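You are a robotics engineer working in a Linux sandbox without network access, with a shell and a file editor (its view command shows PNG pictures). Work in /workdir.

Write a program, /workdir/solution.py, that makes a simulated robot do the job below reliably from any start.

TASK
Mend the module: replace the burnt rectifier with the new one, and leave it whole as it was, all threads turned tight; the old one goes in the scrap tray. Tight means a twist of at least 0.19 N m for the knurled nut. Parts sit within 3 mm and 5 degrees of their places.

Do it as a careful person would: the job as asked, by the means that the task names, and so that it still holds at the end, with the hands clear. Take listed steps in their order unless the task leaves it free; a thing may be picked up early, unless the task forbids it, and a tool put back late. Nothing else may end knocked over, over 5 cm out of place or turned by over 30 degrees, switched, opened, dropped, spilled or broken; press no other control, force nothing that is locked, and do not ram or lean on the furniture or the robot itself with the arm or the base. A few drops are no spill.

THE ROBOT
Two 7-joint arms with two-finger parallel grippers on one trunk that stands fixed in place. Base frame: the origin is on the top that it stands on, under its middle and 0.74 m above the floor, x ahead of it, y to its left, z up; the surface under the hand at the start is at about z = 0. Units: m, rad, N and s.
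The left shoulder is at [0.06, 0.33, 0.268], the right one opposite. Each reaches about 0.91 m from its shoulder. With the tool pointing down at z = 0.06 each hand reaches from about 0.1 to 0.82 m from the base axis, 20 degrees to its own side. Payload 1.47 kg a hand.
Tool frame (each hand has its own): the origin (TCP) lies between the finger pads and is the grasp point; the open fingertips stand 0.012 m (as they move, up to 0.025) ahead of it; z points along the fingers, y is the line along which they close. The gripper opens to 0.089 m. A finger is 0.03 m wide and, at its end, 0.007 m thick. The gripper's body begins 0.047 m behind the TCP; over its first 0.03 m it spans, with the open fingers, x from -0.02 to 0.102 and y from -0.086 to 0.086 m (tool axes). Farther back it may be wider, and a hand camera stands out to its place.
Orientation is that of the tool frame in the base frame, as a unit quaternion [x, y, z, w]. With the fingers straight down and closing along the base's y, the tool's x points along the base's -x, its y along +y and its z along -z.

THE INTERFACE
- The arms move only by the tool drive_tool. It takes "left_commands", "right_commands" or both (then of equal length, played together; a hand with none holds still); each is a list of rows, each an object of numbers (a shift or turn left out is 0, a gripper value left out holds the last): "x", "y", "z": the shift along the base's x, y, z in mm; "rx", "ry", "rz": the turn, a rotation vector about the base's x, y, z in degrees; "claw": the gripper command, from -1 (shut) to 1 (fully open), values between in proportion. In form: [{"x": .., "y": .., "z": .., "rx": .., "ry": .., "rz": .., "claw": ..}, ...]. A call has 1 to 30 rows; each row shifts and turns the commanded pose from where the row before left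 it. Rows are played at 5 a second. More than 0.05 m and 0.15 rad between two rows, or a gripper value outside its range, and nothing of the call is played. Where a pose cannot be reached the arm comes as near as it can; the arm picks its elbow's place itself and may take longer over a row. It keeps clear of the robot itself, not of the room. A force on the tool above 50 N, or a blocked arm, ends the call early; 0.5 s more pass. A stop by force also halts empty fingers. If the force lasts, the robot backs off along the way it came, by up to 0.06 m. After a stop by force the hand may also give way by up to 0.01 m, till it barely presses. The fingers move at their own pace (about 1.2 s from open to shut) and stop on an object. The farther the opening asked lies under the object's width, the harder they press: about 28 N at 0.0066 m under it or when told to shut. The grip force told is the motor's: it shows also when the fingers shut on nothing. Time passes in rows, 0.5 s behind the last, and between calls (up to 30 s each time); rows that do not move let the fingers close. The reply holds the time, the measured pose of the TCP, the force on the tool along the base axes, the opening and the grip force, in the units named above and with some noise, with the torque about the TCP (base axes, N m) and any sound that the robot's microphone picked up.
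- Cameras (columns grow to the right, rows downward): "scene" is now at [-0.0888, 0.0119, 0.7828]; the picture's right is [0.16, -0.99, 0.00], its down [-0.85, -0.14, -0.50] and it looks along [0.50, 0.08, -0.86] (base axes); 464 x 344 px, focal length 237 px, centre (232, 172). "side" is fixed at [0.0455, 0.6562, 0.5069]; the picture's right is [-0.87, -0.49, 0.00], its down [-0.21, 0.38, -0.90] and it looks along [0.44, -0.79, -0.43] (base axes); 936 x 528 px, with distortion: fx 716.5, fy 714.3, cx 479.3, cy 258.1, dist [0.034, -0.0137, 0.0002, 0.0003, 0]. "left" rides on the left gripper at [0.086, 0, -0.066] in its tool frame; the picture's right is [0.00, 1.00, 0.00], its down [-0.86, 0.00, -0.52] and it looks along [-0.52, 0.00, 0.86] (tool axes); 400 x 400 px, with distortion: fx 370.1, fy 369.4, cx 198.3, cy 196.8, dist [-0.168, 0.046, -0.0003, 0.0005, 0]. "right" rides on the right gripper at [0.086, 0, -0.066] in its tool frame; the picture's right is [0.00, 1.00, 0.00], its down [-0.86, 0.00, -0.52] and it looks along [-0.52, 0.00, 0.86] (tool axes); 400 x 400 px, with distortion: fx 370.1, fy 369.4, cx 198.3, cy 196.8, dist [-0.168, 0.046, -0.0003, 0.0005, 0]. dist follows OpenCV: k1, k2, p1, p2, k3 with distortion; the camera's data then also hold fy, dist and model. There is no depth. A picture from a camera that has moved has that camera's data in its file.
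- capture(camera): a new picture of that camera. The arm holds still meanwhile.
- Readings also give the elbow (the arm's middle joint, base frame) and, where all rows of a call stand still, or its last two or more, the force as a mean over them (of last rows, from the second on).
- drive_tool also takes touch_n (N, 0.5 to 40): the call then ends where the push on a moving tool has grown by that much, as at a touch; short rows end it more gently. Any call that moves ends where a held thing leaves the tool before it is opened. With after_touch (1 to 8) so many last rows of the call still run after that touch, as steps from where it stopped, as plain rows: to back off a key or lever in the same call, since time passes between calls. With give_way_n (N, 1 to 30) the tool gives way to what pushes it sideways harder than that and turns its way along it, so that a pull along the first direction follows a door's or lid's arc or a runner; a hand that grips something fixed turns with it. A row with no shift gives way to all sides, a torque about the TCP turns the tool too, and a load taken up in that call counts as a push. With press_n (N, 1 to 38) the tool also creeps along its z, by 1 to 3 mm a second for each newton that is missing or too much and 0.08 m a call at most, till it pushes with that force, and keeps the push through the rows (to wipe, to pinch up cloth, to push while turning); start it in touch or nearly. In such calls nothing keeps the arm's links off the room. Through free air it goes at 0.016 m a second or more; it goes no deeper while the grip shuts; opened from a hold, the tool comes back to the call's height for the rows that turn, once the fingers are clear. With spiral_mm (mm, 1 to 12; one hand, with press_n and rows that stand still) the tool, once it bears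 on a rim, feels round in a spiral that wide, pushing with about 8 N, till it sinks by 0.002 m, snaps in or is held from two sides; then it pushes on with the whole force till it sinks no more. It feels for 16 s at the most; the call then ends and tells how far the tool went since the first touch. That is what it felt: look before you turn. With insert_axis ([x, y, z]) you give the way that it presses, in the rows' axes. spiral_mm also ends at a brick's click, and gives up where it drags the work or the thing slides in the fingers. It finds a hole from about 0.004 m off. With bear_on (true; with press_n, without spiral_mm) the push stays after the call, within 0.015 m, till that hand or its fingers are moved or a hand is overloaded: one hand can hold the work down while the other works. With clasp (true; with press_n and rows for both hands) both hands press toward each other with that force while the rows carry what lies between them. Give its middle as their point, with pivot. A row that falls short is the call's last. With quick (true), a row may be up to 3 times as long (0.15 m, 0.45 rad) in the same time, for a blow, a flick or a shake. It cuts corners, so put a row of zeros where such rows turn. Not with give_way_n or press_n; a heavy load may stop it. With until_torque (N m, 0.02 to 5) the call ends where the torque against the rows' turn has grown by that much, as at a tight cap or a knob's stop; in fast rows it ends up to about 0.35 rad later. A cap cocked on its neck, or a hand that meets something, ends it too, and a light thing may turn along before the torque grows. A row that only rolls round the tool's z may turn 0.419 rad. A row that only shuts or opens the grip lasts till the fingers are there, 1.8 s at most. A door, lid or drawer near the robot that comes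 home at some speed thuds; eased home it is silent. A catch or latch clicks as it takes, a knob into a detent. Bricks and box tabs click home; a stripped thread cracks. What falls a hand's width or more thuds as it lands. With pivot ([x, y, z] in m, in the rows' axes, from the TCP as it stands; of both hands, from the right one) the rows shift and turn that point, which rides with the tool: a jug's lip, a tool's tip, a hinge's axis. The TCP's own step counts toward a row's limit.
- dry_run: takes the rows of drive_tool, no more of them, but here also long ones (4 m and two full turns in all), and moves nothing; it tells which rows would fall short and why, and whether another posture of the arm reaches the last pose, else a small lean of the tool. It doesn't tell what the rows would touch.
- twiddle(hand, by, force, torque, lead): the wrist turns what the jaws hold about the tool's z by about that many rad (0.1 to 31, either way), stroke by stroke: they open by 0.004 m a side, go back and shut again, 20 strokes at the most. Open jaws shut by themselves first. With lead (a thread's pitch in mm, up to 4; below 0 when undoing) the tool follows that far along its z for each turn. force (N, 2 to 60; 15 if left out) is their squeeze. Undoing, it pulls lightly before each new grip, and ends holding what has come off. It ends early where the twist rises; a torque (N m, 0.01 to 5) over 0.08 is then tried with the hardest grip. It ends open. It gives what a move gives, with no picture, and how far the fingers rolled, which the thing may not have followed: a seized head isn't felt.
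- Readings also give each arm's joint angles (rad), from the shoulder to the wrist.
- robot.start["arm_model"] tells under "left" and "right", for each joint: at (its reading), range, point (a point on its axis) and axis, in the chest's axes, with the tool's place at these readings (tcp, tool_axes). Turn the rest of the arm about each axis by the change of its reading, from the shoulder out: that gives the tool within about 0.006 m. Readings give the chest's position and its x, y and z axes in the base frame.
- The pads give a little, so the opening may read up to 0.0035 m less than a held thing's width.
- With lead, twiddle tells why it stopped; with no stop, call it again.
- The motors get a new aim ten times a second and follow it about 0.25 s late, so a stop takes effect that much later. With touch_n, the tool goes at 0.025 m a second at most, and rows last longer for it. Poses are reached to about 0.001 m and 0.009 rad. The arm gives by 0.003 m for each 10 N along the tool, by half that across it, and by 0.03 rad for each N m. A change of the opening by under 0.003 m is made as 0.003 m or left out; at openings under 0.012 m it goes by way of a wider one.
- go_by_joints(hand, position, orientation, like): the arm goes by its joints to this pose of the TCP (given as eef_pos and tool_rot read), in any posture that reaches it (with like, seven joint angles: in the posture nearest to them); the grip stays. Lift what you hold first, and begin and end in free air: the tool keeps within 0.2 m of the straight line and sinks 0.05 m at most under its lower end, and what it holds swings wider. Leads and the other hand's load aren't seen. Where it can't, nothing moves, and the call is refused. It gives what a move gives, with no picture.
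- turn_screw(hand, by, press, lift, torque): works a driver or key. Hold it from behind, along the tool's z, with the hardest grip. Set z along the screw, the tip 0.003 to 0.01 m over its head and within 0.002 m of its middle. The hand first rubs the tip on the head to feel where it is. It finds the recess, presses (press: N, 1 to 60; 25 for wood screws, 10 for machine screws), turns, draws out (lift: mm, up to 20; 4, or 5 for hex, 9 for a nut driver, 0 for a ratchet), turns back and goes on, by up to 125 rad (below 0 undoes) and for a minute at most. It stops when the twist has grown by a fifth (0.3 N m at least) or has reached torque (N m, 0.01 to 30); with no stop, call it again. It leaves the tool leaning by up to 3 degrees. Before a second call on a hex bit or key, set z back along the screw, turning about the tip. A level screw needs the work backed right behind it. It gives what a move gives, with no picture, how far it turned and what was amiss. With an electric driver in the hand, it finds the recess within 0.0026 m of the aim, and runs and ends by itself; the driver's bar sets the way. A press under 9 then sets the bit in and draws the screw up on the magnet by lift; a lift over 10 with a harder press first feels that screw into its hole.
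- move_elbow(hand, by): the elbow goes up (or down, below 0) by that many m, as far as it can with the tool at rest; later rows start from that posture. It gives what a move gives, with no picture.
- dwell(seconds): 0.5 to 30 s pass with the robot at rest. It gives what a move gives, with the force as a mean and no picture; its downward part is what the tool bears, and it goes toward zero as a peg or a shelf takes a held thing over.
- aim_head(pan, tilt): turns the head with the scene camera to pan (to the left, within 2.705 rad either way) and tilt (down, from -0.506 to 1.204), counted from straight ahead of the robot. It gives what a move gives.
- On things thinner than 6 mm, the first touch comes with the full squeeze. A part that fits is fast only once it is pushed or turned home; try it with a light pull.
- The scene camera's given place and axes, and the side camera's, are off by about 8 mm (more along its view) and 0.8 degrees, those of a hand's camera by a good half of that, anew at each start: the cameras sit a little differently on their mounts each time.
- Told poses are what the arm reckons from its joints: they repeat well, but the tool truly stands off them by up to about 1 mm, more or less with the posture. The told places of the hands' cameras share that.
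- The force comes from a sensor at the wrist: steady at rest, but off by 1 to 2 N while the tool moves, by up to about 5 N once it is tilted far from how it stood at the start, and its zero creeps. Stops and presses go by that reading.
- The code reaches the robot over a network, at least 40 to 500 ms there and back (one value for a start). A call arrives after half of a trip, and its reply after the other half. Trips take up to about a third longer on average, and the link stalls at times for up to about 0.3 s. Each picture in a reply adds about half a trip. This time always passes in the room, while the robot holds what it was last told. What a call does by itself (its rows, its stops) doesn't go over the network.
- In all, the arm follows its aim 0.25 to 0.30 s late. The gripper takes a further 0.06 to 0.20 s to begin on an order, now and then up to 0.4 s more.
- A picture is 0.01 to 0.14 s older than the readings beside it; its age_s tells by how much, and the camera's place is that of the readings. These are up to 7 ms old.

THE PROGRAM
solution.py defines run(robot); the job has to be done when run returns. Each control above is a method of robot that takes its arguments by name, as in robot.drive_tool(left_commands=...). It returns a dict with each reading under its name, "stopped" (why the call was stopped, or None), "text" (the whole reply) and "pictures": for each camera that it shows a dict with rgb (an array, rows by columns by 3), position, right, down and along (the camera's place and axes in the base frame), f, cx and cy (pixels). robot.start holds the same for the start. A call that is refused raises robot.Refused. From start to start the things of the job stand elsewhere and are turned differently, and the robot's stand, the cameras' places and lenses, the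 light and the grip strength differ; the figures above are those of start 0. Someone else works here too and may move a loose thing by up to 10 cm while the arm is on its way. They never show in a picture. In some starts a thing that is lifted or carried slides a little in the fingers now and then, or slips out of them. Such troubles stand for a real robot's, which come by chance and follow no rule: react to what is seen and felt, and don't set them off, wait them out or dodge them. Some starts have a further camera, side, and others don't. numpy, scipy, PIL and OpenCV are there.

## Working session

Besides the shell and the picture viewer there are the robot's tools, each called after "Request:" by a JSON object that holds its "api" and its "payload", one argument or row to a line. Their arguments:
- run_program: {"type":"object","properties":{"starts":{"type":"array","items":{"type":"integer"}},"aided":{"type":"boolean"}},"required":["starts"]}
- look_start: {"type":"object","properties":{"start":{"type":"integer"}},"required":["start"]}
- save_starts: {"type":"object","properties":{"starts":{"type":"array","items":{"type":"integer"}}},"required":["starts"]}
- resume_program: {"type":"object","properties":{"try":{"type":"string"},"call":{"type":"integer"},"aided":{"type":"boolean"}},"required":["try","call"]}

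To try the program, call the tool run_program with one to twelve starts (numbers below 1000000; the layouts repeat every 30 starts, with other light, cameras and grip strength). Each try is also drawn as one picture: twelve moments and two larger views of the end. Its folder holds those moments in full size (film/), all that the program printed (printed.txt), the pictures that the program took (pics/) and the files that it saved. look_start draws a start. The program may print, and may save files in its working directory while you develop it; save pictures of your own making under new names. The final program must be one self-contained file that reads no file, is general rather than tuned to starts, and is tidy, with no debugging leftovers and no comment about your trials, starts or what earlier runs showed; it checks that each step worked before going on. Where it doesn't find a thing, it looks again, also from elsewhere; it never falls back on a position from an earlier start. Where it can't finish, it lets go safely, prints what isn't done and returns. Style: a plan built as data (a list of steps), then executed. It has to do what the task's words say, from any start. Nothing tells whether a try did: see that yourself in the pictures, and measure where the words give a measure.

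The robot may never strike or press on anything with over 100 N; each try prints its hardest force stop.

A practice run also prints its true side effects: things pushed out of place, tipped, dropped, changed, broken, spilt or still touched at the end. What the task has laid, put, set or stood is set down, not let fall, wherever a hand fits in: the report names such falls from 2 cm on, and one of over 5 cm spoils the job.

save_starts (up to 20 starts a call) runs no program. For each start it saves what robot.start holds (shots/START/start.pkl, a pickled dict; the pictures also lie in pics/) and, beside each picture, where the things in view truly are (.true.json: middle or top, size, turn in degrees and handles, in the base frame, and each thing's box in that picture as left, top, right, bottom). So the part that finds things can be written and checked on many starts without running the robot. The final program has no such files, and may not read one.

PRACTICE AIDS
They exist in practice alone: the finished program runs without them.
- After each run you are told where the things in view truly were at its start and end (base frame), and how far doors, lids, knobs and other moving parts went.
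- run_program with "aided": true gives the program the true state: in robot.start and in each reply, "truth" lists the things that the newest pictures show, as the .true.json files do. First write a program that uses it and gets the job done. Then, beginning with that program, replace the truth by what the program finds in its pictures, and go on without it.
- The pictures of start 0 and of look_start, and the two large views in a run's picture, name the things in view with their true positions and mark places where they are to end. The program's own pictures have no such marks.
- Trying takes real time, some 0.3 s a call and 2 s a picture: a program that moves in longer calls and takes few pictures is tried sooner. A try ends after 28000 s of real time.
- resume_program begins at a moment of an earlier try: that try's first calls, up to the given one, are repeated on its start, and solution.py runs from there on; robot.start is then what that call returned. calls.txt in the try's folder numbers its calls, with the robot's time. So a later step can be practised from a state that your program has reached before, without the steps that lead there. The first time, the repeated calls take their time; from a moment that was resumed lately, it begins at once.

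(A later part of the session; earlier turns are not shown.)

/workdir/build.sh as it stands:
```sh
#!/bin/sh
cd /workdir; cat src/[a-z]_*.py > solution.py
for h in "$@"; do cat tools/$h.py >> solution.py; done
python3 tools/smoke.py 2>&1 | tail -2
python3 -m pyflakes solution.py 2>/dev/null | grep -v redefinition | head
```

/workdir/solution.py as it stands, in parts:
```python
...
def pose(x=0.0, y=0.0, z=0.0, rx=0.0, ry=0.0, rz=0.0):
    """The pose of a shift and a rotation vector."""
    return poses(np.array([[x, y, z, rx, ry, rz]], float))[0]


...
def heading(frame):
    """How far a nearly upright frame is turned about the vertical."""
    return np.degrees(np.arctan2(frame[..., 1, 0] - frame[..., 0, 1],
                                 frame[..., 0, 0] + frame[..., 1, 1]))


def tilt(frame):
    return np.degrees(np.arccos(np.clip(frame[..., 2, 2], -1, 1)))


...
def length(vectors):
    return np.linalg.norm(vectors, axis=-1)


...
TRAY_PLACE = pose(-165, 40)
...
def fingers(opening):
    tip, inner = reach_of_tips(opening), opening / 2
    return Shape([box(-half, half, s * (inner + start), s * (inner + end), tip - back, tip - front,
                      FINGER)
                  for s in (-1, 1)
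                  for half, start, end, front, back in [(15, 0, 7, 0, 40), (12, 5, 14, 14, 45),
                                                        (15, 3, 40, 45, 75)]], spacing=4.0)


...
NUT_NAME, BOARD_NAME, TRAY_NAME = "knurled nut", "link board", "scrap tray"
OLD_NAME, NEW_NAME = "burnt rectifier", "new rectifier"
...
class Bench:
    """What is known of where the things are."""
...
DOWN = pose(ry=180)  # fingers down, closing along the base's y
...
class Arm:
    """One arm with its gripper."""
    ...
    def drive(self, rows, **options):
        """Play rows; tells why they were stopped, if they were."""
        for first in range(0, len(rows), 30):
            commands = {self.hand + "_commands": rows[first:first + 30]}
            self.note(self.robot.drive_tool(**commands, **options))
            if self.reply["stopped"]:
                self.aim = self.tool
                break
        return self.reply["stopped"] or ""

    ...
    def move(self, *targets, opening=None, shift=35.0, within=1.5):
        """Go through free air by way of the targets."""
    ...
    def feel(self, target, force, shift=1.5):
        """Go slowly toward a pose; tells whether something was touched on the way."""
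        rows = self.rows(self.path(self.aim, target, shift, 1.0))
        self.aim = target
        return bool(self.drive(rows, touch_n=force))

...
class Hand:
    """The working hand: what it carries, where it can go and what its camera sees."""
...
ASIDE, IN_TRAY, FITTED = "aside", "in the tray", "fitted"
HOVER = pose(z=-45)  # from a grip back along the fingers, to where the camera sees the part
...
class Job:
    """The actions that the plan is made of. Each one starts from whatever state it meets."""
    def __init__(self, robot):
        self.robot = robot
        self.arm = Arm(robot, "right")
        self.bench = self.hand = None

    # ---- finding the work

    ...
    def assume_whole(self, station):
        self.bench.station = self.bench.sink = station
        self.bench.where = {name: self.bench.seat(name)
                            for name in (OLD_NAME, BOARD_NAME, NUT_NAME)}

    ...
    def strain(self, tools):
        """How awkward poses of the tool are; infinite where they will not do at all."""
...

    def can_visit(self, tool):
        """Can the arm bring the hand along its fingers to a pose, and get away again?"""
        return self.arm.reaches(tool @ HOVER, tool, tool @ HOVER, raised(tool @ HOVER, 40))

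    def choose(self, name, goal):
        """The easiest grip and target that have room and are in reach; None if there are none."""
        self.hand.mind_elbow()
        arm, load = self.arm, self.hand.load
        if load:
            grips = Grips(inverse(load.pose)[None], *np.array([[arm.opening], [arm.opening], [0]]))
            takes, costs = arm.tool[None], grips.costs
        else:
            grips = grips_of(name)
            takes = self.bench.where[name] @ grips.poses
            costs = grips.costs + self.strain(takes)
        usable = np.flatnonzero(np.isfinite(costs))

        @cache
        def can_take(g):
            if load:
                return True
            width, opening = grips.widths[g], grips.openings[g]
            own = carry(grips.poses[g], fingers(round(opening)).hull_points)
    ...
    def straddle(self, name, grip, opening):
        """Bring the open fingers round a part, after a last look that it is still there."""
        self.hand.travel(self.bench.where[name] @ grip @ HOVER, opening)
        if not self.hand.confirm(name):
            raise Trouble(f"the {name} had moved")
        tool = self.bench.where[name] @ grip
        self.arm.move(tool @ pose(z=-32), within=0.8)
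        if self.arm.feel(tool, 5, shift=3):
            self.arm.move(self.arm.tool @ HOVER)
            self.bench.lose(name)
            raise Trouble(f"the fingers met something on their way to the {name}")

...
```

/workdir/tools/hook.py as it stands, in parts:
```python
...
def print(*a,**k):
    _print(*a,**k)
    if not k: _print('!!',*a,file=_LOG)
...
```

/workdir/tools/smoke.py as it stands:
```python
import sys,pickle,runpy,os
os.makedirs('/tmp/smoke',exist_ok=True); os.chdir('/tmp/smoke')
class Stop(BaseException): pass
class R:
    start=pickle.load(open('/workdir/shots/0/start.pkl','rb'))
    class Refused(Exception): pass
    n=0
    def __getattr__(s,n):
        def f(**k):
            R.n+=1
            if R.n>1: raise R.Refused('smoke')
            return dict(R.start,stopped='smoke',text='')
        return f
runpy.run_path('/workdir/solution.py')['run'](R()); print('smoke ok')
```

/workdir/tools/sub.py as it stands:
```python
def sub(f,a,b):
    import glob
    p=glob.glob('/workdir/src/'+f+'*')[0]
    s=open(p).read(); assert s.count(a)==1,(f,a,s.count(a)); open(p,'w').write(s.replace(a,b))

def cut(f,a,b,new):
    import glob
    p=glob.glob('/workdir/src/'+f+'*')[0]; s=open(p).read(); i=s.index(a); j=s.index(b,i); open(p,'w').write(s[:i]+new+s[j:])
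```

Request:
{"api": "resume_program", "payload": {
  "try": "runs/037_start3178",
  "call": 185
}}

```text
start 3178: the program ran to its end; ended at 620 s after 106 calls; force stops 0; side effects: none; picture: runs/039_start3178/film.png
truly, at the start (base frame, m): new rectifier middle [0.467, -0.053, 0.026], turned 127.0 degrees; link board middle [0.377, -0.076, 0.071], turned -45.0 degrees; knurled nut middle [0.377, -0.076, 0.08], turned -45.0 degrees; burnt rectifier middle [0.377, -0.076, 0.063], turned -45.0 degrees; scrap tray top [0.288, 0.069, 0.019], turned -45.0 degrees; leaflet middle [0.554, 0.102, 0.148], turned -45.0 degrees; heat sink middle [0.377, -0.076, 0.047], turned -45.0 degrees; scrap tray middle [0.288, 0.069, 0.029], turned -45.0 degrees; rework pallet middle [0.433, -0.019, 0.016], turned -45.0 degrees
truly, at the end (base frame, m): new rectifier middle [0.467, -0.053, 0.026], turned 127.0 degrees; link board middle [0.243, -0.119, 0.022], turned -40.0 degrees; knurled nut middle [0.325, -0.174, 0.029], turned -2.0 degrees; burnt rectifier middle [0.288, 0.069, 0.03], turned -20.0 degrees; scrap tray top [0.288, 0.069, 0.019], turned -45.0 degrees; heat sink middle [0.376, -0.076, 0.047], turned -45.0 degrees; rework pallet middle [0.433, -0.019, 0.016], turned -45.0 degrees; leaflet middle [0.554, 0.102, 0.148], turned -45.0 degrees; scrap tray middle [0.288, 0.069, 0.029], turned -45.0 degrees; test meter middle [-0.005, 0.589, 0.07], turned -45.0 degrees
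d 0.7 out 5.9 F [1.8 0.  1.7] w 42.6
d 4.3 out 5.9 F [ 1.9  0.1 -0.2] w 42.6
d 7.2 out 12.7 F [ 1.3  0.1 -0.2] w 42.6
d 8.9 out 12.9 F [ 1.6 -0.1  0.5] w 42.6
d 12.3 out 12.2 F [ 2.4 -0.1 -0.6] w 42.2
d 15.9 out 12.6 F [ 2.4  0.4 -0.2] w 42.2
d 19.0 out 12.7 F [ 2.8 -0.1 -0.1] w 42.2
```

```bash
cd /workdir && python3 - <<'E'
exec(open('/workdir/tools/sub.py').read())
sub('b_','(12, 5, 14, 14, 45)','(13, 5, 14, 6, 45)')
sub('i_','''        self.bench = self.hand = None
''','''        self.bench = self.hand = None
        self.blocked = []  # the tool's poses and openings with which the fingers met something
''')
sub('i_','''    def can_visit(self, tool):''','''    def wariness(self, tools, openings):
        """A cost for grips like one that was blocked; infinite once that has happened twice."""
        count = sum((length(tools[:, :3, 3] - tool[:3, 3]) < 9) & (openings >= opening)
                    & (np.abs(tools[:, :3, 1] @ tool[:3, 1]) > 0.9)
                    for tool, opening in self.blocked)
        return np.where(count < 2, 5.0 * count, np.inf)

    def can_visit(self, tool):''')
sub('i_','costs = grips.costs + self.strain(takes)','costs = grips.costs + self.strain(takes) + self.wariness(takes, grips.openings)')
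sub('i_','''        if self.arm.feel(tool, 5, shift=3):
            self.arm.move(self.arm.tool @ HOVER)
''','''        if self.arm.feel(tool, 5, shift=3):
            self.blocked.append((tool, opening))
            self.arm.move(self.arm.tool @ HOVER)
''')
E
awk 'length>100' src/*.py; ./build.sh | tail -1; rm -f log.txt; python3 - <<'E'
exec(open('/workdir/solution.py').read())
import types
st=pose(376.5,-75.6,15,rz=-45)
arm=Arm.__new__(Arm); arm.hand='right'; arm.reaches=lambda *a:True; arm.joints=np.zeros(7); arm.aim=arm.tool=pose(400,0,150)@DOWN; arm.opening=40
job=Job.__new__(Job); job.arm=arm; job.bench=Bench(st); job.hand=Hand(arm,job.bench); job.blocked=[]
job.bench.where={TRAY_NAME:st@TRAY_PLACE, NEW_NAME:pose(467,-52.5,15,rz=127)}
p=lambda f:'(%.1f %.1f %.1f y%.0f t%.0f)'%(*f[:3,3],heading(f@DOWN),tilt(f@DOWN))
for i in range(12):
    m=job.choose(NEW_NAME,FITTED)
    if m is None: print(None); break
    t=job.bench.where[NEW_NAME]@m.grip; print(m.goal,p(t),m.opening); job.blocked.append((t,m.opening))
job.blocked=[]
for yaw in (-90,-45):
    st=pose(330,0,15,rz=yaw); job.bench=Bench(st); job.hand.bench=job.bench; job.assume_whole(st); job.bench.where[TRAY_NAME]=st@TRAY_PLACE
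    for n,g in ((NUT_NAME,ASIDE),(BOARD_NAME,ASIDE),(OLD_NAME,IN_TRAY)):
        m=job.choose(n,g); print(n,m.goal,p(job.bench.where[n]@m.grip),m.width,m.opening); job.bench.where[n]=m.target
    job.bench.where[NEW_NAME]=st@pose(170,20,0,rz=30)
    for n in (NEW_NAME,BOARD_NAME,NUT_NAME):
        m=job.choose(n,FITTED); print(n,m.goal,p(m.target@m.grip),m.width,m.opening); job.bench.where[n]=m.target
E
./build.sh hook | tail -1; rm -f log.txt
```

```text
smoke ok
fitted (467.0 -52.5 42.2 y-53 t0) 35.6
fitted (467.0 -52.5 42.2 y-53 t0) 35.6
aside (467.0 -52.5 42.2 y-143 t0) 42.6
aside (467.0 -52.5 42.2 y-143 t0) 35.6
aside (476.6 -45.3 42.2 y-143 t0) 42.6
aside (457.4 -59.7 42.2 y-143 t0) 42.6
aside (467.0 -52.5 42.2 y-143 t0) 35.6
aside (476.6 -45.3 42.2 y-143 t0) 35.6
aside (457.4 -59.7 42.2 y-143 t0) 35.6
aside (459.8 -42.9 42.2 y127 t0) 35.6
aside (476.6 -45.3 42.2 y-143 t0) 35.6
aside (457.4 -59.7 42.2 y-143 t0) 35.6
knurled nut aside (330.0 0.0 109.7 y-135 t0) 26.2 40.2
link board aside (330.0 0.0 89.7 y180 t0) 66.0 80.0
burnt rectifier in the tray (330.0 0.0 80.2 y-90 t0) 28.6 42.6
new rectifier fitted (330.0 0.0 82.0 y180 t0) 28.6 42.6
link board fitted (330.0 0.0 87.0 y180 t0) 66.0 80.0
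knurled nut fitted (330.0 0.0 115.2 y-135 t0) 26.2 40.2
knurled nut aside (330.0 0.0 109.7 y-135 t0) 26.2 40.2
link board aside (330.0 0.0 89.7 y-135 t0) 66.0 80.0
burnt rectifier in the tray (330.0 0.0 80.2 y-45 t0) 28.6 42.6
new rectifier fitted (330.0 0.0 82.0 y-135 t0) 28.6 42.6
link board fitted (330.0 0.0 87.0 y-135 t0) 66.0 80.0
knurled nut fitted (330.0 0.0 115.2 y-135 t0) 26.2 40.2
smoke ok
```

Request:
{"api": "run_program", "payload": {
  "starts": [3178,3085],
  "aided": true
}}

```text
start 3178: the program ran to its end; ended at 707 s after 253 calls; force stops 0; side effects: none; picture: runs/040_start3178/film.png
truly, at the start (base frame, m): new rectifier middle [0.467, -0.053, 0.026], turned 127.0 degrees; link board middle [0.377, -0.076, 0.071], turned -45.0 degrees; knurled nut middle [0.377, -0.076, 0.08], turned -45.0 degrees; burnt rectifier middle [0.377, -0.076, 0.063], turned -45.0 degrees; scrap tray top [0.288, 0.069, 0.019], turned -45.0 degrees; leaflet middle [0.554, 0.102, 0.148], turned -45.0 degrees; heat sink middle [0.377, -0.076, 0.047], turned -45.0 degrees; scrap tray middle [0.288, 0.069, 0.029], turned -45.0 degrees; rework pallet middle [0.433, -0.019, 0.016], turned -45.0 degrees
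truly, at the end (base frame, m): new rectifier middle [0.377, -0.076, 0.063], turned -45.0 degrees; link board middle [0.377, -0.076, 0.071], turned -45.0 degrees; knurled nut middle [0.377, -0.076, 0.08], turned -69.0 degrees; burnt rectifier middle [0.287, 0.07, 0.03], turned -20.0 degrees; scrap tray top [0.289, 0.069, 0.019], turned -45.0 degrees; heat sink middle [0.377, -0.076, 0.047], turned -45.0 degrees; rework pallet middle [0.433, -0.019, 0.016], turned -45.0 degrees; scrap tray middle [0.289, 0.069, 0.029], turned -45.0 degrees; test meter middle [-0.005, 0.589, 0.07], turned -45.0 degrees; leaflet middle [0.554, 0.102, 0.148], turned -45.0 degrees
Trying to fit the new rectifier, red corner to red dot: the arm stopped: stopped in row 11 (right hand): the held thing left the tool; the commanded pose is now the measured one.
The new rectifier slipped out of the fingers.
The module is mended.

start 3085: the program ran to its end; ended at 697 s after 234 calls; force stops 0; side effects: none; picture: runs/040_start3085/film.png
truly, at the start (base frame, m): new rectifier middle [0.367, -0.124, 0.026], turned -112.0 degrees; link board middle [0.313, -0.02, 0.071], turned -90.0 degrees; knurled nut middle [0.313, -0.02, 0.08], turned -90.0 degrees; burnt rectifier middle [0.313, -0.02, 0.063], turned -90.0 degrees; scrap tray top [0.353, 0.145, 0.019], turned -90.0 degrees; leaflet middle [0.564, -0.02, 0.148], turned -90.0 degrees; scrap tray middle [0.353, 0.145, 0.029], turned -90.0 degrees; heat sink middle [0.313, -0.02, 0.047], turned -90.0 degrees; rework pallet middle [0.393, -0.02, 0.016], turned -90.0 degrees
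truly, at the end (base frame, m): new rectifier middle [0.313, -0.02, 0.063], turned -90.0 degrees; link board middle [0.313, -0.02, 0.071], turned -89.0 degrees; knurled nut middle [0.313, -0.02, 0.08], turned -103.0 degrees; burnt rectifier middle [0.353, 0.146, 0.03], turned -80.0 degrees; scrap tray top [0.353, 0.145, 0.019], turned -90.0 degrees; heat sink middle [0.313, -0.02, 0.047], turned -89.0 degrees; rework pallet middle [0.393, -0.02, 0.016], turned -90.0 degrees; leaflet middle [0.564, -0.02, 0.148], turned -90.0 degrees; blue plug middle [0.282, 0.685, 0.007], turned -90.0 degrees; scrap tray middle [0.353, 0.145, 0.029], turned -90.0 degrees
The module is mended.
```

```bash
cd /workdir && for r in 033_start542 040_start3085 040_start3178; do echo $r; grep inhand runs/$r/log.txt | grep -oE "rec [a-z]+|q[-0-9.]+ s[0-9.]+" | paste - - | sed 's/rec //' | tr '\n\t' '; '; echo; done; ./build.sh | tail -1; rm -f log.txt; grep -cE "truth|pickle|open\(" solution.py; md5sum solution.py; cp solution.py backup/solution_clean_2.py
```

```text
033_start542
knurled q2.04 s0.66;link q2.48 s0.64;burnt q2.32 s0.44;new q1.44 s0.70;link q2.48 s0.52;knurled q2.34 s0.52;
040_start3085
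knurled q1.99 s0.54;link q2.44 s0.70;burnt q2.38 s0.56;new q1.53 s0.69;link q2.36 s0.69;knurled q2.06 s0.59;
040_start3178
knurled q1.95 s0.63;link q2.41 s0.69;burnt q1.99 s0.41;new q0.98 s0.60;link q2.38 s0.72;knurled q2.19 s0.71;
smoke ok
0
bf41166ed49fa7a5768af29b4faef5a4  solution.py
```

Request:
{"api": "run_program", "payload": {
  "starts": [4018,4051,4085,4118,4151,4184,4217,4250,4283,4316]
}}

```text
start 4018: the program ran to its end; ended at 638 s after 206 calls; force stops 0; side effects: none; picture: runs/041_start4018/film.png
truly, at the start (base frame, m): new rectifier middle [0.467, -0.053, 0.026], turned 127.0 degrees; link board middle [0.377, -0.076, 0.071], turned -45.0 degrees; knurled nut middle [0.377, -0.076, 0.08], turned -45.0 degrees; burnt rectifier middle [0.377, -0.076, 0.063], turned -45.0 degrees; scrap tray top [0.289, 0.069, 0.019], turned -45.0 degrees; leaflet middle [0.554, 0.102, 0.148], turned -45.0 degrees; scrap tray middle [0.289, 0.069, 0.029], turned -45.0 degrees; heat sink middle [0.377, -0.076, 0.047], turned -45.0 degrees; rework pallet middle [0.433, -0.019, 0.016], turned -45.0 degrees
truly, at the end (base frame, m): new rectifier middle [0.377, -0.075, 0.063], turned -45.0 degrees; link board middle [0.377, -0.075, 0.071], turned -45.0 degrees; knurled nut middle [0.377, -0.076, 0.08], turned -56.0 degrees; burnt rectifier middle [0.288, 0.069, 0.03], turned -20.0 degrees; scrap tray top [0.289, 0.069, 0.019], turned -45.0 degrees; heat sink middle [0.377, -0.076, 0.047], turned -44.0 degrees; rework pallet middle [0.433, -0.019, 0.016], turned -45.0 degrees; scrap tray middle [0.289, 0.069, 0.029], turned -45.0 degrees; test meter middle [-0.005, 0.589, 0.07], turned -45.0 degrees; leaflet middle [0.554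, 0.102, 0.148], turned -45.0 degrees
The module is mended.

start 4051: the program ran to its end; ended at 675 s after 216 calls; force stops 0; side effects: none; picture: runs/041_start4051/film.png
truly, at the start (base frame, m): new rectifier middle [0.317, -0.212, 0.02], turned -51.0 degrees; link board middle [0.313, 0.03, 0.071], turned -90.0 degrees; knurled nut middle [0.313, 0.03, 0.08], turned -90.0 degrees; burnt rectifier middle [0.313, 0.03, 0.063], turned -90.0 degrees; scrap tray top [0.353, 0.195, 0.019], turned -90.0 degrees; heat sink middle [0.313, 0.03, 0.047], turned -90.0 degrees; leaflet middle [0.564, 0.03, 0.148], turned -90.0 degrees; rework pallet middle [0.393, 0.03, 0.016], turned -90.0 degrees; scrap tray middle [0.353, 0.195, 0.029], turned -90.0 degrees
truly, at the end (base frame, m): new rectifier middle [0.313, 0.03, 0.063], turned -91.0 degrees; link board middle [0.314, 0.031, 0.071], turned -91.0 degrees; knurled nut middle [0.313, 0.03, 0.08], turned -95.0 degrees; burnt rectifier middle [0.354, 0.196, 0.03], turned -80.0 degrees; scrap tray top [0.353, 0.195, 0.019], turned -90.0 degrees; heat sink middle [0.313, 0.03, 0.047], turned -91.0 degrees; rework pallet middle [0.393, 0.03, 0.016], turned -90.0 degrees; leaflet middle [0.564, 0.03, 0.148], turned -90.0 degrees; scrap tray middle [0.353, 0.195, 0.029], turned -90.0 degrees; blue plug middle [0.282, 0.735, 0.007], turned -90.0 degrees
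The module is mended.

start 4085: the program ran to its end; ended at 686 s after 249 calls; force stops 0; side effects: none; picture: runs/041_start4085/film.png
truly, at the start (base frame, m): new rectifier middle [0.402, -0.116, 0.026], turned 153.0 degrees; link board middle [0.313, -0.02, 0.071], turned -90.0 degrees; knurled nut middle [0.313, -0.02, 0.08], turned -90.0 degrees; burnt rectifier middle [0.313, -0.02, 0.063], turned -90.0 degrees; scrap tray top [0.353, 0.145, 0.019], turned -90.0 degrees; leaflet middle [0.564, -0.02, 0.148], turned -90.0 degrees; scrap tray middle [0.353, 0.145, 0.029], turned -90.0 degrees; heat sink middle [0.313, -0.02, 0.047], turned -90.0 degrees; rework pallet middle [0.393, -0.02, 0.016], turned -90.0 degrees
truly, at the end (base frame, m): new rectifier middle [0.313, -0.02, 0.063], turned -89.0 degrees; link board middle [0.312, -0.02, 0.071], turned -89.0 degrees; knurled nut middle [0.313, -0.02, 0.08], turned -104.0 degrees; burnt rectifier middle [0.353, 0.146, 0.03], turned -80.0 degrees; scrap tray top [0.353, 0.145, 0.019], turned -90.0 degrees; heat sink middle [0.313, -0.02, 0.047], turned -89.0 degrees; rework pallet middle [0.393, -0.02, 0.016], turned -90.0 degrees; leaflet middle [0.564, -0.02, 0.148], turned -90.0 degrees; blue plug middle [0.282, 0.685, 0.007], turned -90.0 degrees; scrap tray middle [0.353, 0.145, 0.029], turned -90.0 degrees
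Trying to fit the new rectifier, red corner to red dot: the new rectifier had moved.
The module is mended.

start 4118: the program ran to its end; ended at 628 s after 212 calls; force stops 0; side effects: none; picture: runs/041_start4118/film.png
truly, at the start (base frame, m): new rectifier middle [0.181, -0.135, 0.026], turned -125.0 degrees; link board middle [0.263, 0.03, 0.071], turned -90.0 degrees; knurled nut middle [0.263, 0.03, 0.08], turned -90.0 degrees; scrap tray top [0.303, 0.195, 0.019], turned -90.0 degrees; leaflet middle [0.514, 0.03, 0.148], turned -90.0 degrees; scrap tray middle [0.303, 0.195, 0.029], turned -90.0 degrees; rework pallet middle [0.343, 0.03, 0.016], turned -90.0 degrees; heat sink middle [0.263, 0.03, 0.047], turned -90.0 degrees
truly, at the end (base frame, m): new rectifier middle [0.263, 0.03, 0.063], turned -89.0 degrees; link board middle [0.263, 0.03, 0.071], turned -89.0 degrees; knurled nut middle [0.263, 0.03, 0.08], turned -109.0 degrees; burnt rectifier middle [0.303, 0.195, 0.03], turned -80.0 degrees; scrap tray top [0.303, 0.195, 0.019], turned -90.0 degrees; heat sink middle [0.263, 0.03, 0.047], turned -89.0 degrees; leaflet middle [0.514, 0.03, 0.148], turned -90.0 degrees; rework pallet middle [0.343, 0.03, 0.016], turned -90.0 degrees; scrap tray middle [0.303, 0.195, 0.029], turned -90.0 degrees; blue plug middle [0.232, 0.735, 0.007], turned -90.0 degrees
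The module is mended.

start 4151: the program ran to its end; ended at 677 s after 225 calls; force stops 0; side effects: none; picture: runs/041_start4151/film.png
truly, at the start (base frame, m): new rectifier middle [0.4, -0.173, 0.026], turned 82.0 degrees; link board middle [0.313, -0.02, 0.071], turned -90.0 degrees; knurled nut middle [0.313, -0.02, 0.08], turned -90.0 degrees; burnt rectifier middle [0.313, -0.02, 0.063], turned -90.0 degrees; scrap tray top [0.353, 0.145, 0.019], turned -90.0 degrees; leaflet middle [0.564, -0.02, 0.148], turned -90.0 degrees; scrap tray middle [0.353, 0.145, 0.029], turned -90.0 degrees; heat sink middle [0.313, -0.02, 0.047], turned -90.0 degrees; rework pallet middle [0.393, -0.02, 0.016], turned -90.0 degrees
truly, at the end (base frame, m): new rectifier middle [0.314, -0.02, 0.063], turned -90.0 degrees; link board middle [0.313, -0.02, 0.071], turned -90.0 degrees; knurled nut middle [0.313, -0.02, 0.08], turned -100.0 degrees; burnt rectifier middle [0.354, 0.146, 0.03], turned -80.0 degrees; scrap tray top [0.353, 0.145, 0.019], turned -90.0 degrees; heat sink middle [0.313, -0.02, 0.047], turned -90.0 degrees; rework pallet middle [0.393, -0.02, 0.016], turned -90.0 degrees; leaflet middle [0.564, -0.02, 0.148], turned -90.0 degrees; blue plug middle [0.282, 0.685, 0.007], turned -90.0 degrees; scrap tray middle [0.353, 0.145, 0.029], turned -90.0 degrees
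The module is mended.

start 4184: the program ran to its end; ended at 746 s after 256 calls; force stops 0; side effects: none; picture: runs/041_start4184/film.png
truly, at the start (base frame, m): new rectifier middle [0.436, -0.096, 0.026], turned 41.0 degrees; link board middle [0.363, -0.02, 0.071], turned -90.0 degrees; knurled nut middle [0.363, -0.02, 0.08], turned -90.0 degrees; burnt rectifier middle [0.363, -0.02, 0.063], turned -90.0 degrees; scrap tray top [0.403, 0.145, 0.019], turned -90.0 degrees; heat sink middle [0.363, -0.02, 0.047], turned -90.0 degrees; rework pallet middle [0.443, -0.02, 0.016], turned -90.0 degrees; scrap tray middle [0.403, 0.145, 0.029], turned -90.0 degrees; leaflet middle [0.614, -0.02, 0.148], turned -90.0 degrees
truly, at the end (base frame, m): new rectifier middle [0.363, -0.02, 0.063], turned -90.0 degrees; link board middle [0.363, -0.02, 0.071], turned -91.0 degrees; knurled nut middle [0.363, -0.02, 0.08], turned -90.0 degrees; burnt rectifier middle [0.403, 0.147, 0.03], turned -80.0 degrees; scrap tray top [0.403, 0.145, 0.019], turned -90.0 degrees; heat sink middle [0.363, -0.02, 0.047], turned -89.0 degrees; rework pallet middle [0.443, -0.02, 0.016], turned -90.0 degrees; leaflet middle [0.614, -0.02, 0.148], turned -90.0 degrees; blue plug middle [0.332, 0.685, 0.007], turned -90.0 degrees; scrap tray middle [0.403, 0.145, 0.029], turned -90.0 degrees
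Trying to fit the new rectifier, red corner to red dot: the new rectifier sits too badly in the fingers to be fitted.
The module is mended.

start 4217: the program ran to its end; ended at 691 s after 252 calls; force stops 0; side effects: none; picture: runs/041_start4217/film.png
truly, at the start (base frame, m): new rectifier middle [0.2, -0.017, 0.026], turned 91.0 degrees; link board middle [0.263, 0.03, 0.071], turned -90.0 degrees; knurled nut middle [0.263, 0.03, 0.08], turned -90.0 degrees; burnt rectifier middle [0.263, 0.03, 0.063], turned -90.0 degrees; scrap tray top [0.303, 0.195, 0.019], turned -90.0 degrees; leaflet middle [0.514, 0.03, 0.148], turned -90.0 degrees; scrap tray middle [0.303, 0.195, 0.029], turned -90.0 degrees; heat sink middle [0.263, 0.03, 0.047], turned -90.0 degrees; rework pallet middle [0.343, 0.03, 0.016], turned -90.0 degrees
truly, at the end (base frame, m): new rectifier middle [0.263, 0.031, 0.063], turned -90.0 degrees; link board middle [0.263, 0.031, 0.071], turned -90.0 degrees; knurled nut middle [0.263, 0.03, 0.08], turned -112.0 degrees; burnt rectifier middle [0.302, 0.197, 0.03], turned -80.0 degrees; scrap tray top [0.303, 0.195, 0.019], turned -90.0 degrees; heat sink middle [0.263, 0.03, 0.047], turned -90.0 degrees; leaflet middle [0.514, 0.03, 0.148], turned -90.0 degrees; rework pallet middle [0.343, 0.03, 0.016], turned -90.0 degrees; scrap tray middle [0.303, 0.195, 0.029], turned -90.0 degrees; blue plug middle [0.232, 0.735, 0.007], turned -90.0 degrees
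Trying to fit the link board: the fingers did not close on the link board as they should.
The module is mended.

start 4250: the program ran to its end; ended at 758 s after 289 calls; force stops 0; side effects: none; picture: runs/041_start4250/film.png
truly, at the start (base frame, m): new rectifier middle [0.254, -0.278, 0.011], turned -38.0 degrees; link board middle [0.263, -0.02, 0.071], turned -90.0 degrees; knurled nut middle [0.263, -0.02, 0.08], turned -90.0 degrees; burnt rectifier middle [0.263, -0.02, 0.063], turned -90.0 degrees; scrap tray top [0.303, 0.145, 0.019], turned -90.0 degrees; leaflet middle [0.514, -0.02, 0.148], turned -90.0 degrees; scrap tray middle [0.303, 0.145, 0.029], turned -90.0 degrees; heat sink middle [0.263, -0.02, 0.047], turned -90.0 degrees; rework pallet middle [0.343, -0.02, 0.016], turned -90.0 degrees
truly, at the end (base frame, m): new rectifier middle [0.263, -0.019, 0.063], turned -90.0 degrees; link board middle [0.263, -0.019, 0.071], turned -91.0 degrees; knurled nut middle [0.263, -0.02, 0.08], turned -110.0 degrees; burnt rectifier middle [0.303, 0.145, 0.03], turned -160.0 degrees; scrap tray top [0.303, 0.145, 0.019], turned -90.0 degrees; heat sink middle [0.263, -0.02, 0.047], turned -90.0 degrees; leaflet middle [0.514, -0.02, 0.148], turned -90.0 degrees; rework pallet middle [0.343, -0.02, 0.016], turned -90.0 degrees; blue plug middle [0.232, 0.685, 0.007], turned -90.0 degrees; scrap tray middle [0.303, 0.145, 0.029], turned -90.0 degrees; test meter middle [0.462, 0.72, 0.07], turned -90.0 degrees
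Trying to put the burnt rectifier in the scrap tray: the arm stopped: stopped in row 7 (right hand): the held thing left the tool; the commanded pose is now the measured one.
The burnt rectifier slipped out of the fingers.
Trying to fit the link board: the link board had moved.
The module is mended.

start 4283: the program ran to its end; ended at 699 s after 236 calls; force stops 0; side effects: none; picture: runs/041_start4283/film.png
truly, at the start (base frame, m): new rectifier middle [0.324, -0.136, 0.026], turned 41.0 degrees; link board middle [0.263, 0.03, 0.071], turned -90.0 degrees; knurled nut middle [0.263, 0.03, 0.08], turned -90.0 degrees; burnt rectifier middle [0.263, 0.03, 0.063], turned -90.0 degrees; scrap tray top [0.303, 0.195, 0.019], turned -90.0 degrees; leaflet middle [0.514, 0.03, 0.148], turned -90.0 degrees; scrap tray middle [0.303, 0.195, 0.029], turned -90.0 degrees; heat sink middle [0.263, 0.03, 0.047], turned -90.0 degrees; rework pallet middle [0.343, 0.03, 0.016], turned -90.0 degrees
truly, at the end (base frame, m): new rectifier middle [0.263, 0.03, 0.063], turned -90.0 degrees; link board middle [0.263, 0.031, 0.071], turned -90.0 degrees; knurled nut middle [0.263, 0.03, 0.08], turned -111.0 degrees; burnt rectifier middle [0.303, 0.197, 0.03], turned -80.0 degrees; scrap tray top [0.303, 0.195, 0.019], turned -90.0 degrees; heat sink middle [0.263, 0.03, 0.047], turned -89.0 degrees; leaflet middle [0.514, 0.03, 0.148], turned -90.0 degrees; rework pallet middle [0.343, 0.03, 0.016], turned -90.0 degrees; scrap tray middle [0.303, 0.195, 0.029], turned -90.0 degrees; blue plug middle [0.232, 0.735, 0.007], turned -90.0 degrees
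The module is mended.

start 4316: the program ran to its end; ended at 826 s after 326 calls; force stops 0; side effects: none; picture: runs/041_start4316/film.png
truly, at the start (base frame, m): new rectifier middle [0.307, -0.007, 0.026], turned -82.0 degrees; link board middle [0.363, 0.08, 0.071], turned -90.0 degrees; knurled nut middle [0.363, 0.08, 0.08], turned -90.0 degrees; burnt rectifier middle [0.363, 0.08, 0.063], turned -90.0 degrees; scrap tray top [0.403, 0.245, 0.019], turned -90.0 degrees; scrap tray middle [0.403, 0.245, 0.029], turned -90.0 degrees; heat sink middle [0.363, 0.08, 0.047], turned -90.0 degrees; rework pallet middle [0.443, 0.08, 0.016], turned -90.0 degrees; leaflet middle [0.614, 0.08, 0.148], turned -90.0 degrees
truly, at the end (base frame, m): new rectifier middle [0.363, 0.08, 0.063], turned -90.0 degrees; link board middle [0.363, 0.079, 0.071], turned -90.0 degrees; knurled nut middle [0.363, 0.08, 0.08], turned -30.0 degrees; burnt rectifier middle [0.403, 0.247, 0.03], turned -80.0 degrees; scrap tray top [0.403, 0.245, 0.019], turned -90.0 degrees; scrap tray middle [0.403, 0.245, 0.029], turned -90.0 degrees; heat sink middle [0.363, 0.08, 0.047], turned -90.0 degrees; rework pallet middle [0.443, 0.08, 0.016], turned -90.0 degrees; leaflet middle [0.614, 0.08, 0.148], turned -90.0 degrees
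Trying to set the nut on the stud: the knurled nut had moved.
The module is mended.
```

```bash
cd /workdir && md5sum solution.py runs/041_start4316/solution.py; awk 'length>100' solution.py | wc -l; grep -nE "^(import|from) " solution.py; python3 - <<'E'
import glob
from PIL import Image, ImageDraw
rows=[('041_start4184',138,185),('041_start4250',108,160),('041_start4316',170,260)]
S=220; im=Image.new('RGB',(7*S,4*S))
for r,(d,lo,hi) in enumerate(rows):
    fs=[f for f in sorted(glob.glob(f'runs/{d}/pics/*_right.png')) if lo<=int(f.split('/')[-1][:3])<=hi]
    fs=fs[:7] if r<2 else fs[::max(len(fs)//7,1)][:7]
    for i,f in enumerate(fs):
        p=Image.open(f).convert('RGB').resize((S,S)); ImageDraw.Draw(p).text((4,4),d[-4:]+' '+f.split('/')[-1][:3],fill=(255,255,0)); im.paste(p,(S*i,S*r))
    fs=sorted(glob.glob(f'runs/{d}/pics/*_right.png'))
    for i,f in enumerate((fs[-5],fs[-1])):
        p=Image.open(f).convert('RGB').resize((S,S)); ImageDraw.Draw(p).text((4,4),d[-4:]+' end',fill=(255,255,0)); im.paste(p,(S*(2*r+i),3*S))
im.save('view/a.png')
E
```

```text
bf41166ed49fa7a5768af29b4faef5a4  solution.py
bf41166ed49fa7a5768af29b4faef5a4  runs/041_start4316/solution.py
0
8:from collections import namedtuple
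9:from contextlib import suppress
10:from functools import cache, cached_property
11:from itertools import islice, product
13:import cv2
14:import numpy as np
15:from scipy.spatial.transform import Rotation
```

View /workdir/view/a.png

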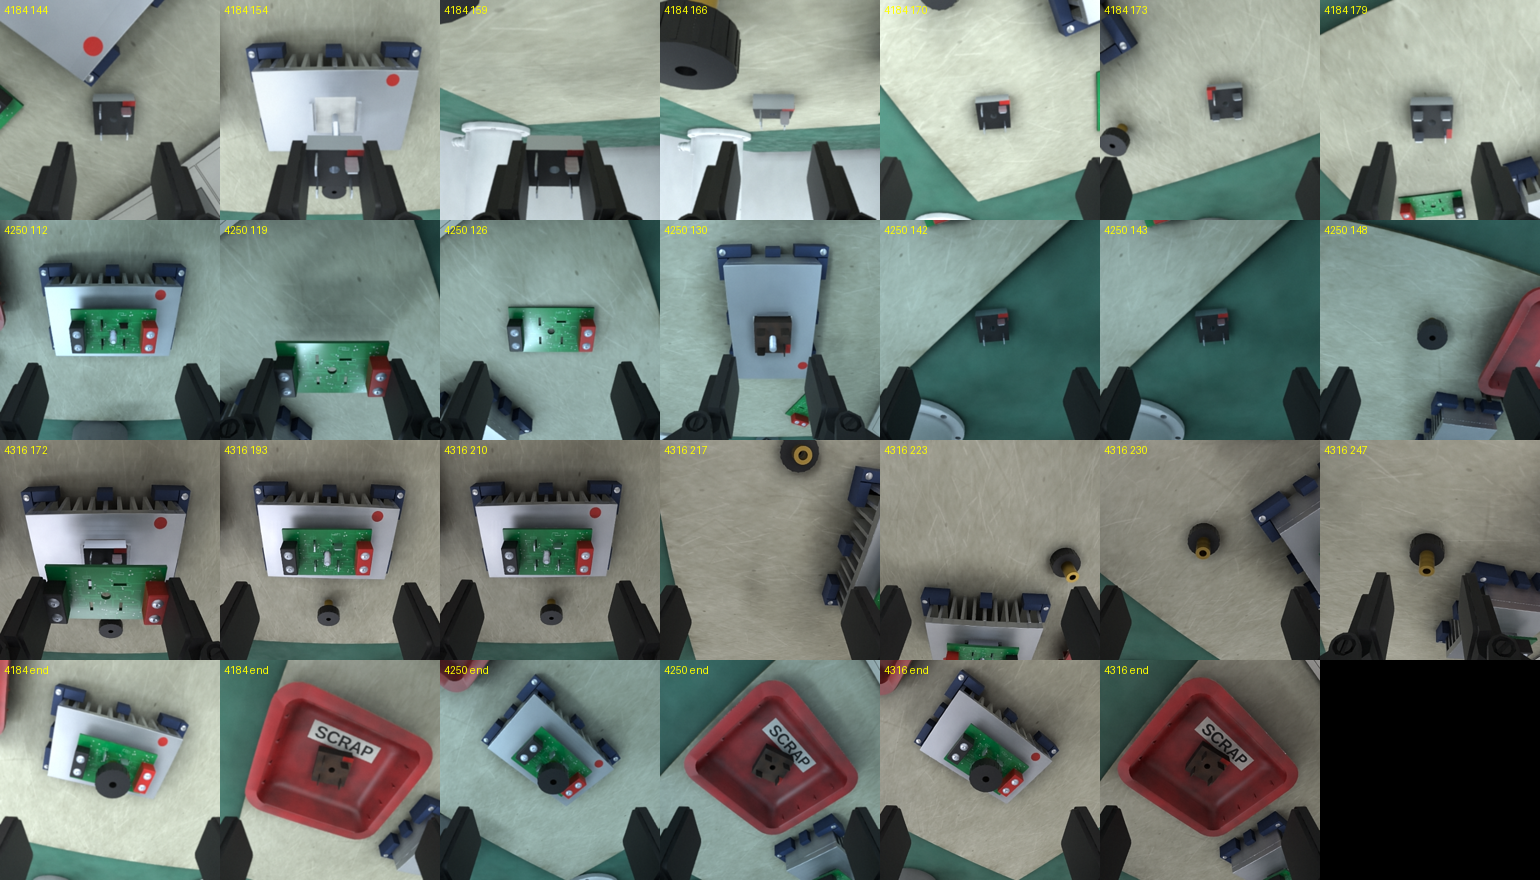

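```bash
cd /workdir && ./build.sh hook | tail -1; rm -f log.txt; sed -n 150,192p runs/041_start4316/calls.txt | awk '{printf "%s:%s:%s ", $1,$2,substr($4,1,3)}'
```

```text
smoke ok
150:391.3:dri 151:393.8:dri 152:393.9:cap 153:395.7:dri 154:396.7:dri 155:397.8:dri 156:398.8:dri 157:401.0:dri 158:406.9:dri 159:407.7:dri 160:424.9:dri 161:425.8:dri 162:442.8:dri 163:443.7:dri 164:445.7:dri 165:447.8:dri 166:448.8:dri 167:448.9:cap 168:449.6:dry 169:449.7:dry 170:451.0:dri 171:451.1:cap 172:452.9:dri 173:455.7:dri 174:457.7:dri 175:459.4:dri 176:460.6:dri 177:460.7:cap 178:462.5:dri 179:463.5:dri 180:464.6:dri 181:465.6:dri 182:467.9:dri 183:472.2:dri 184:473.1:dri 185:474.1:dri 186:476.1:dri 187:476.3:cap 188:477.1:dry 189:477.2:dry 190:480.7:dri 191:480.8:cap 192:481.4:dry 
```

Request:
{"api": "run_program", "payload": {
  "starts": [4184,4316],
  "aided": true
}}

```text
start 4184: the program ran to its end; ended at 680 s after 220 calls; force stops 0; side effects: none; picture: runs/042_start4184/film.png
truly, at the start (base frame, m): new rectifier middle [0.436, -0.096, 0.026], turned 41.0 degrees; link board middle [0.363, -0.02, 0.071], turned -90.0 degrees; knurled nut middle [0.363, -0.02, 0.08], turned -90.0 degrees; burnt rectifier middle [0.363, -0.02, 0.063], turned -90.0 degrees; scrap tray top [0.403, 0.145, 0.019], turned -90.0 degrees; heat sink middle [0.363, -0.02, 0.047], turned -90.0 degrees; rework pallet middle [0.443, -0.02, 0.016], turned -90.0 degrees; scrap tray middle [0.403, 0.145, 0.029], turned -90.0 degrees; leaflet middle [0.614, -0.02, 0.148], turned -90.0 degrees
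truly, at the end (base frame, m): new rectifier middle [0.363, -0.02, 0.063], turned -90.0 degrees; link board middle [0.363, -0.02, 0.071], turned -90.0 degrees; knurled nut middle [0.363, -0.02, 0.08], turned -87.0 degrees; burnt rectifier middle [0.403, 0.146, 0.03], turned -80.0 degrees; scrap tray top [0.403, 0.145, 0.019], turned -90.0 degrees; heat sink middle [0.363, -0.02, 0.047], turned -89.0 degrees; rework pallet middle [0.443, -0.02, 0.016], turned -90.0 degrees; leaflet middle [0.614, -0.02, 0.148], turned -90.0 degrees; blue plug middle [0.332, 0.685, 0.007], turned -90.0 degrees; scrap tray middle [0.403, 0.145, 0.029], turned -90.0 degrees
The module is mended.

start 4316: the program ran to its end; ended at 679 s after 239 calls; force stops 0; side effects: none; picture: runs/042_start4316/film.png
truly, at the start (base frame, m): new rectifier middle [0.307, -0.007, 0.026], turned -82.0 degrees; link board middle [0.363, 0.08, 0.071], turned -90.0 degrees; knurled nut middle [0.363, 0.08, 0.08], turned -90.0 degrees; burnt rectifier middle [0.363, 0.08, 0.063], turned -90.0 degrees; scrap tray top [0.403, 0.245, 0.019], turned -90.0 degrees; scrap tray middle [0.403, 0.245, 0.029], turned -90.0 degrees; heat sink middle [0.363, 0.08, 0.047], turned -90.0 degrees; rework pallet middle [0.443, 0.08, 0.016], turned -90.0 degrees; leaflet middle [0.614, 0.08, 0.148], turned -90.0 degrees
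truly, at the end (base frame, m): new rectifier middle [0.363, 0.08, 0.063], turned -90.0 degrees; link board middle [0.363, 0.08, 0.071], turned -90.0 degrees; knurled nut middle [0.363, 0.08, 0.08], turned -78.0 degrees; burnt rectifier middle [0.403, 0.246, 0.03], turned -79.0 degrees; scrap tray top [0.403, 0.245, 0.019], turned -90.0 degrees; scrap tray middle [0.403, 0.245, 0.029], turned -90.0 degrees; heat sink middle [0.363, 0.08, 0.047], turned -90.0 degrees; rework pallet middle [0.443, 0.08, 0.016], turned -90.0 degrees; leaflet middle [0.614, 0.08, 0.148], turned -90.0 degrees
Trying to fit the link board: the link board had moved.
The module is mended.
```

```bash
cd /workdir && cp backup/solution_clean_2.py solution.py; for d in runs/042_*; do echo "## $d"; sed -n '/== fit the new/,/== set the nut on/p' $d/log.txt | sed -E "s/ F \[[^]]*\]//; s/drive_tool //; s/stopped in row ([0-9]+).*/stop \1/" | cut -c1-150; done
```

```text
## runs/042_start4184
== fit the new rectifier, red corner to red dot call 115 cpu 23
 choose new rectifier fitted grip (0.0 0.0 29.0 y-90.0 t0.0) open 43 target (363.1 -20.2 53.0 y-90.6 t0.0)
   rec new rectifier [24] (436.0 -96.5 15.0 y40.3 t0.0) q2.48 s0.69 l1362 err [ 0.  -0.5 -0.5] yaw -1 tilt 0 
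  #126 {'touch_n': 5} t374 [436.2 -96.4  44. ] w42.4  
   rec new rectifier [25] (362.7 -19.6 92.2 y-90.5 t0.3) q1.12 s0.69 linf err [ 0.6 -0.6  0.7] yaw -0 tilt 0 inhand d0.4
  #135 {'touch_n': 4} t395 [363.8 -19.5  81.8] w28.4  stop 22
   rec new rectifier [26] (363.7 -19.2 52.7 y-90.6 t2.2) q1.59 s0.75 l1781 err [ 0.4 -0.3 -0.8] yaw -1 tilt 0 
== fit the link board call 138 cpu 25
 choose link board fitted grip (0.0 0.0 23.0 y-90.0 t0.0) open 80 target (363.1 -20.2 64.0 y-90.6 t0.0)
   rec link board [27] (356.2 -164.5 15.1 y-100.2 t0.1) q2.65 s0.77 l13167 err [-0.8 -0.5  0.1] yaw -0 tilt 0 
  #144 {'touch_n': 5} t407 [ 356.4 -164.2   38.5] w80.0  
   rec link board [28] (362.5 -19.9 91.0 y-91.1 t0.4) q2.29 s0.62 linf err [-0.4  0.1 -0. ] yaw -0 tilt 0 inhand d-0.8
  #153 {'touch_n': 4} t424 [363.1 -19.6  87.9] w66.0  stop 14
   rec link board [29] (363.1 -19.5 63.8 y-91.3 t1.0) q2.31 s0.71 l13918 err [-0.  -0.6 -0.2] yaw -1 tilt 0 
== set the nut on the stud call 156 cpu 26
## runs/042_start4316
== fit the new rectifier, red corner to red dot call 122 cpu 21
 choose new rectifier fitted grip (-0.0 0.0 27.2 y0.0 t0.0) open 43 target (363.4 79.3 53.0 y-90.1 t0.0)
   rec new rectifier [23] (307.4 -7.4 15.2 y-82.7 t0.0) q2.83 s0.80 l1763 err [ 0.4 -0.4 -0.3] yaw -1 tilt 0 
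  #130 {'touch_n': 5} t354 [307.9  -6.8  42.1] w42.4  
   rec new rectifier [24] (364.2 78.9 92.2 y-90.1 t0.6) q1.10 s0.74 linf err [ 0.2 -0.   0.7] yaw -0 tilt 0 inhand d0.3
  #139 {'touch_n': 4} t370 [362.7  79.8  80.4] w28.4  stop 22
   rec new rectifier [25] (363.3 79.3 53.4 y-90.4 t0.1) q2.16 s0.86 l1666 err [ 0.2 -0.7 -0.1] yaw -0 tilt 0 
== fit the link board call 142 cpu 22
 choose link board fitted grip (0.0 0.0 23.0 y-90.0 t0.0) open 80 target (363.4 79.3 64.0 y-90.4 t0.0)
   rec link board [26] (396.5 -53.9 14.6 y-94.2 t0.3) q-2.99 s0.00 l5496 err [-72.5  52.1  -0.4] yaw 3 tilt 0 
   rec link board [27, 28] (455.5 -101.5 19.5 y-171.5 t144.4) q1.68 s0.09 l496 err [-9.4  4.3 -8.2] yaw -74 tilt 0 
   rec link board [27, 28] (469.2 -107.5 15.5 y-97.2 t0.5) q2.53 s0.78 l14276 err [ 0.2 -1.5  0.5] yaw -0 tilt 0 
!! Trying to fit the link board: the link board had moved.
 choose link board fitted grip (-0.0 -0.0 23.0 y90.0 t0.0) open 80 target (363.4 79.3 64.0 y-90.4 t0.0)
   rec link board [29] (469.1 -107.2 15.1 y-97.2 t0.0) q2.69 s0.80 l13741 err [ 0.1 -1.2  0.1] yaw -0 tilt 0 
  #162 {'touch_n': 5} t401 [ 468.9 -107.2   38. ] w80.0  
   rec link board [30] (362.9 78.6 91.2 y-91.0 t0.3) q2.37 s0.72 linf err [-0.1 -0.4  0.2] yaw 0 tilt 0 inhand d0.1
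  #171 {'touch_n': 4} t417 [363.7  80.7  87.3] w66.0  stop 14
   rec link board [31] (363.4 79.7 64.1 y-90.6 t0.0) q2.27 s0.76 l10562 err [ 0.4 -0.3  0.1] yaw 0 tilt 0 
== set the nut on the stud call 174 cpu 29
```

```bash
cd /workdir && rm -f log.txt; cat src/[a-z]_*.py | md5sum; md5sum solution.py; grep -cE "truth|pickle|open\(" solution.py
```

```text
bf41166ed49fa7a5768af29b4faef5a4  -
bf41166ed49fa7a5768af29b4faef5a4  solution.py
0
```

Request:
{"api": "run_program", "payload": {
  "starts": [5025,5059]
}}

```text
start 5025: the program ran to its end; ended at 660 s after 233 calls; force stops 0; side effects: none; picture: runs/043_start5025/film.png
truly, at the start (base frame, m): new rectifier middle [0.416, -0.316, 0.019], turned -135.0 degrees; link board middle [0.363, -0.07, 0.071], turned -90.0 degrees; knurled nut middle [0.363, -0.07, 0.08], turned -90.0 degrees; burnt rectifier middle [0.363, -0.07, 0.063], turned -90.0 degrees; scrap tray top [0.403, 0.095, 0.019], turned -90.0 degrees; scrap tray middle [0.403, 0.095, 0.029], turned -90.0 degrees; heat sink middle [0.363, -0.07, 0.047], turned -90.0 degrees; leaflet middle [0.614, -0.07, 0.148], turned -90.0 degrees; rework pallet middle [0.443, -0.07, 0.016], turned -90.0 degrees
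truly, at the end (base frame, m): new rectifier middle [0.363, -0.07, 0.063], turned -89.0 degrees; link board middle [0.364, -0.07, 0.071], turned -90.0 degrees; knurled nut middle [0.363, -0.07, 0.08], turned -104.0 degrees; burnt rectifier middle [0.403, 0.095, 0.03], turned -80.0 degrees; scrap tray top [0.403, 0.095, 0.019], turned -90.0 degrees; heat sink middle [0.363, -0.07, 0.047], turned -89.0 degrees; rework pallet middle [0.443, -0.07, 0.016], turned -90.0 degrees; leaflet middle [0.614, -0.07, 0.148], turned -90.0 degrees; blue plug middle [0.332, 0.635, 0.007], turned -90.0 degrees; scrap tray middle [0.403, 0.095, 0.029], turned -90.0 degrees; yellow plug middle [0.332, 0.705, 0.007], turned -90.0 degrees
The module is mended.

start 5059: the program ran to its end; ended at 705 s after 234 calls; force stops 0; side effects: none; picture: runs/043_start5059/film.png
truly, at the start (base frame, m): new rectifier middle [0.494, -0.054, 0.026], turned 9.0 degrees; link board middle [0.413, -0.02, 0.071], turned -90.0 degrees; knurled nut middle [0.413, -0.02, 0.08], turned -90.0 degrees; burnt rectifier middle [0.413, -0.02, 0.063], turned -90.0 degrees; scrap tray top [0.453, 0.145, 0.019], turned -90.0 degrees; heat sink middle [0.413, -0.02, 0.047], turned -90.0 degrees; rework pallet middle [0.493, -0.02, 0.016], turned -90.0 degrees; leaflet middle [0.664, -0.02, 0.148], turned -90.0 degrees; scrap tray middle [0.453, 0.145, 0.029], turned -90.0 degrees
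truly, at the end (base frame, m): new rectifier middle [0.413, -0.02, 0.063], turned -89.0 degrees; link board middle [0.413, -0.02, 0.071], turned -89.0 degrees; knurled nut middle [0.413, -0.02, 0.08], turned -59.0 degrees; burnt rectifier middle [0.453, 0.148, 0.03], turned -80.0 degrees; scrap tray top [0.453, 0.145, 0.019], turned -90.0 degrees; heat sink middle [0.413, -0.02, 0.047], turned -89.0 degrees; rework pallet middle [0.493, -0.02, 0.016], turned -90.0 degrees; blue plug middle [0.382, 0.685, 0.007], turned -90.0 degrees; leaflet middle [0.664, -0.02, 0.148], turned -90.0 degrees
Trying to fit the link board: the link board had moved.
The module is mended.
```

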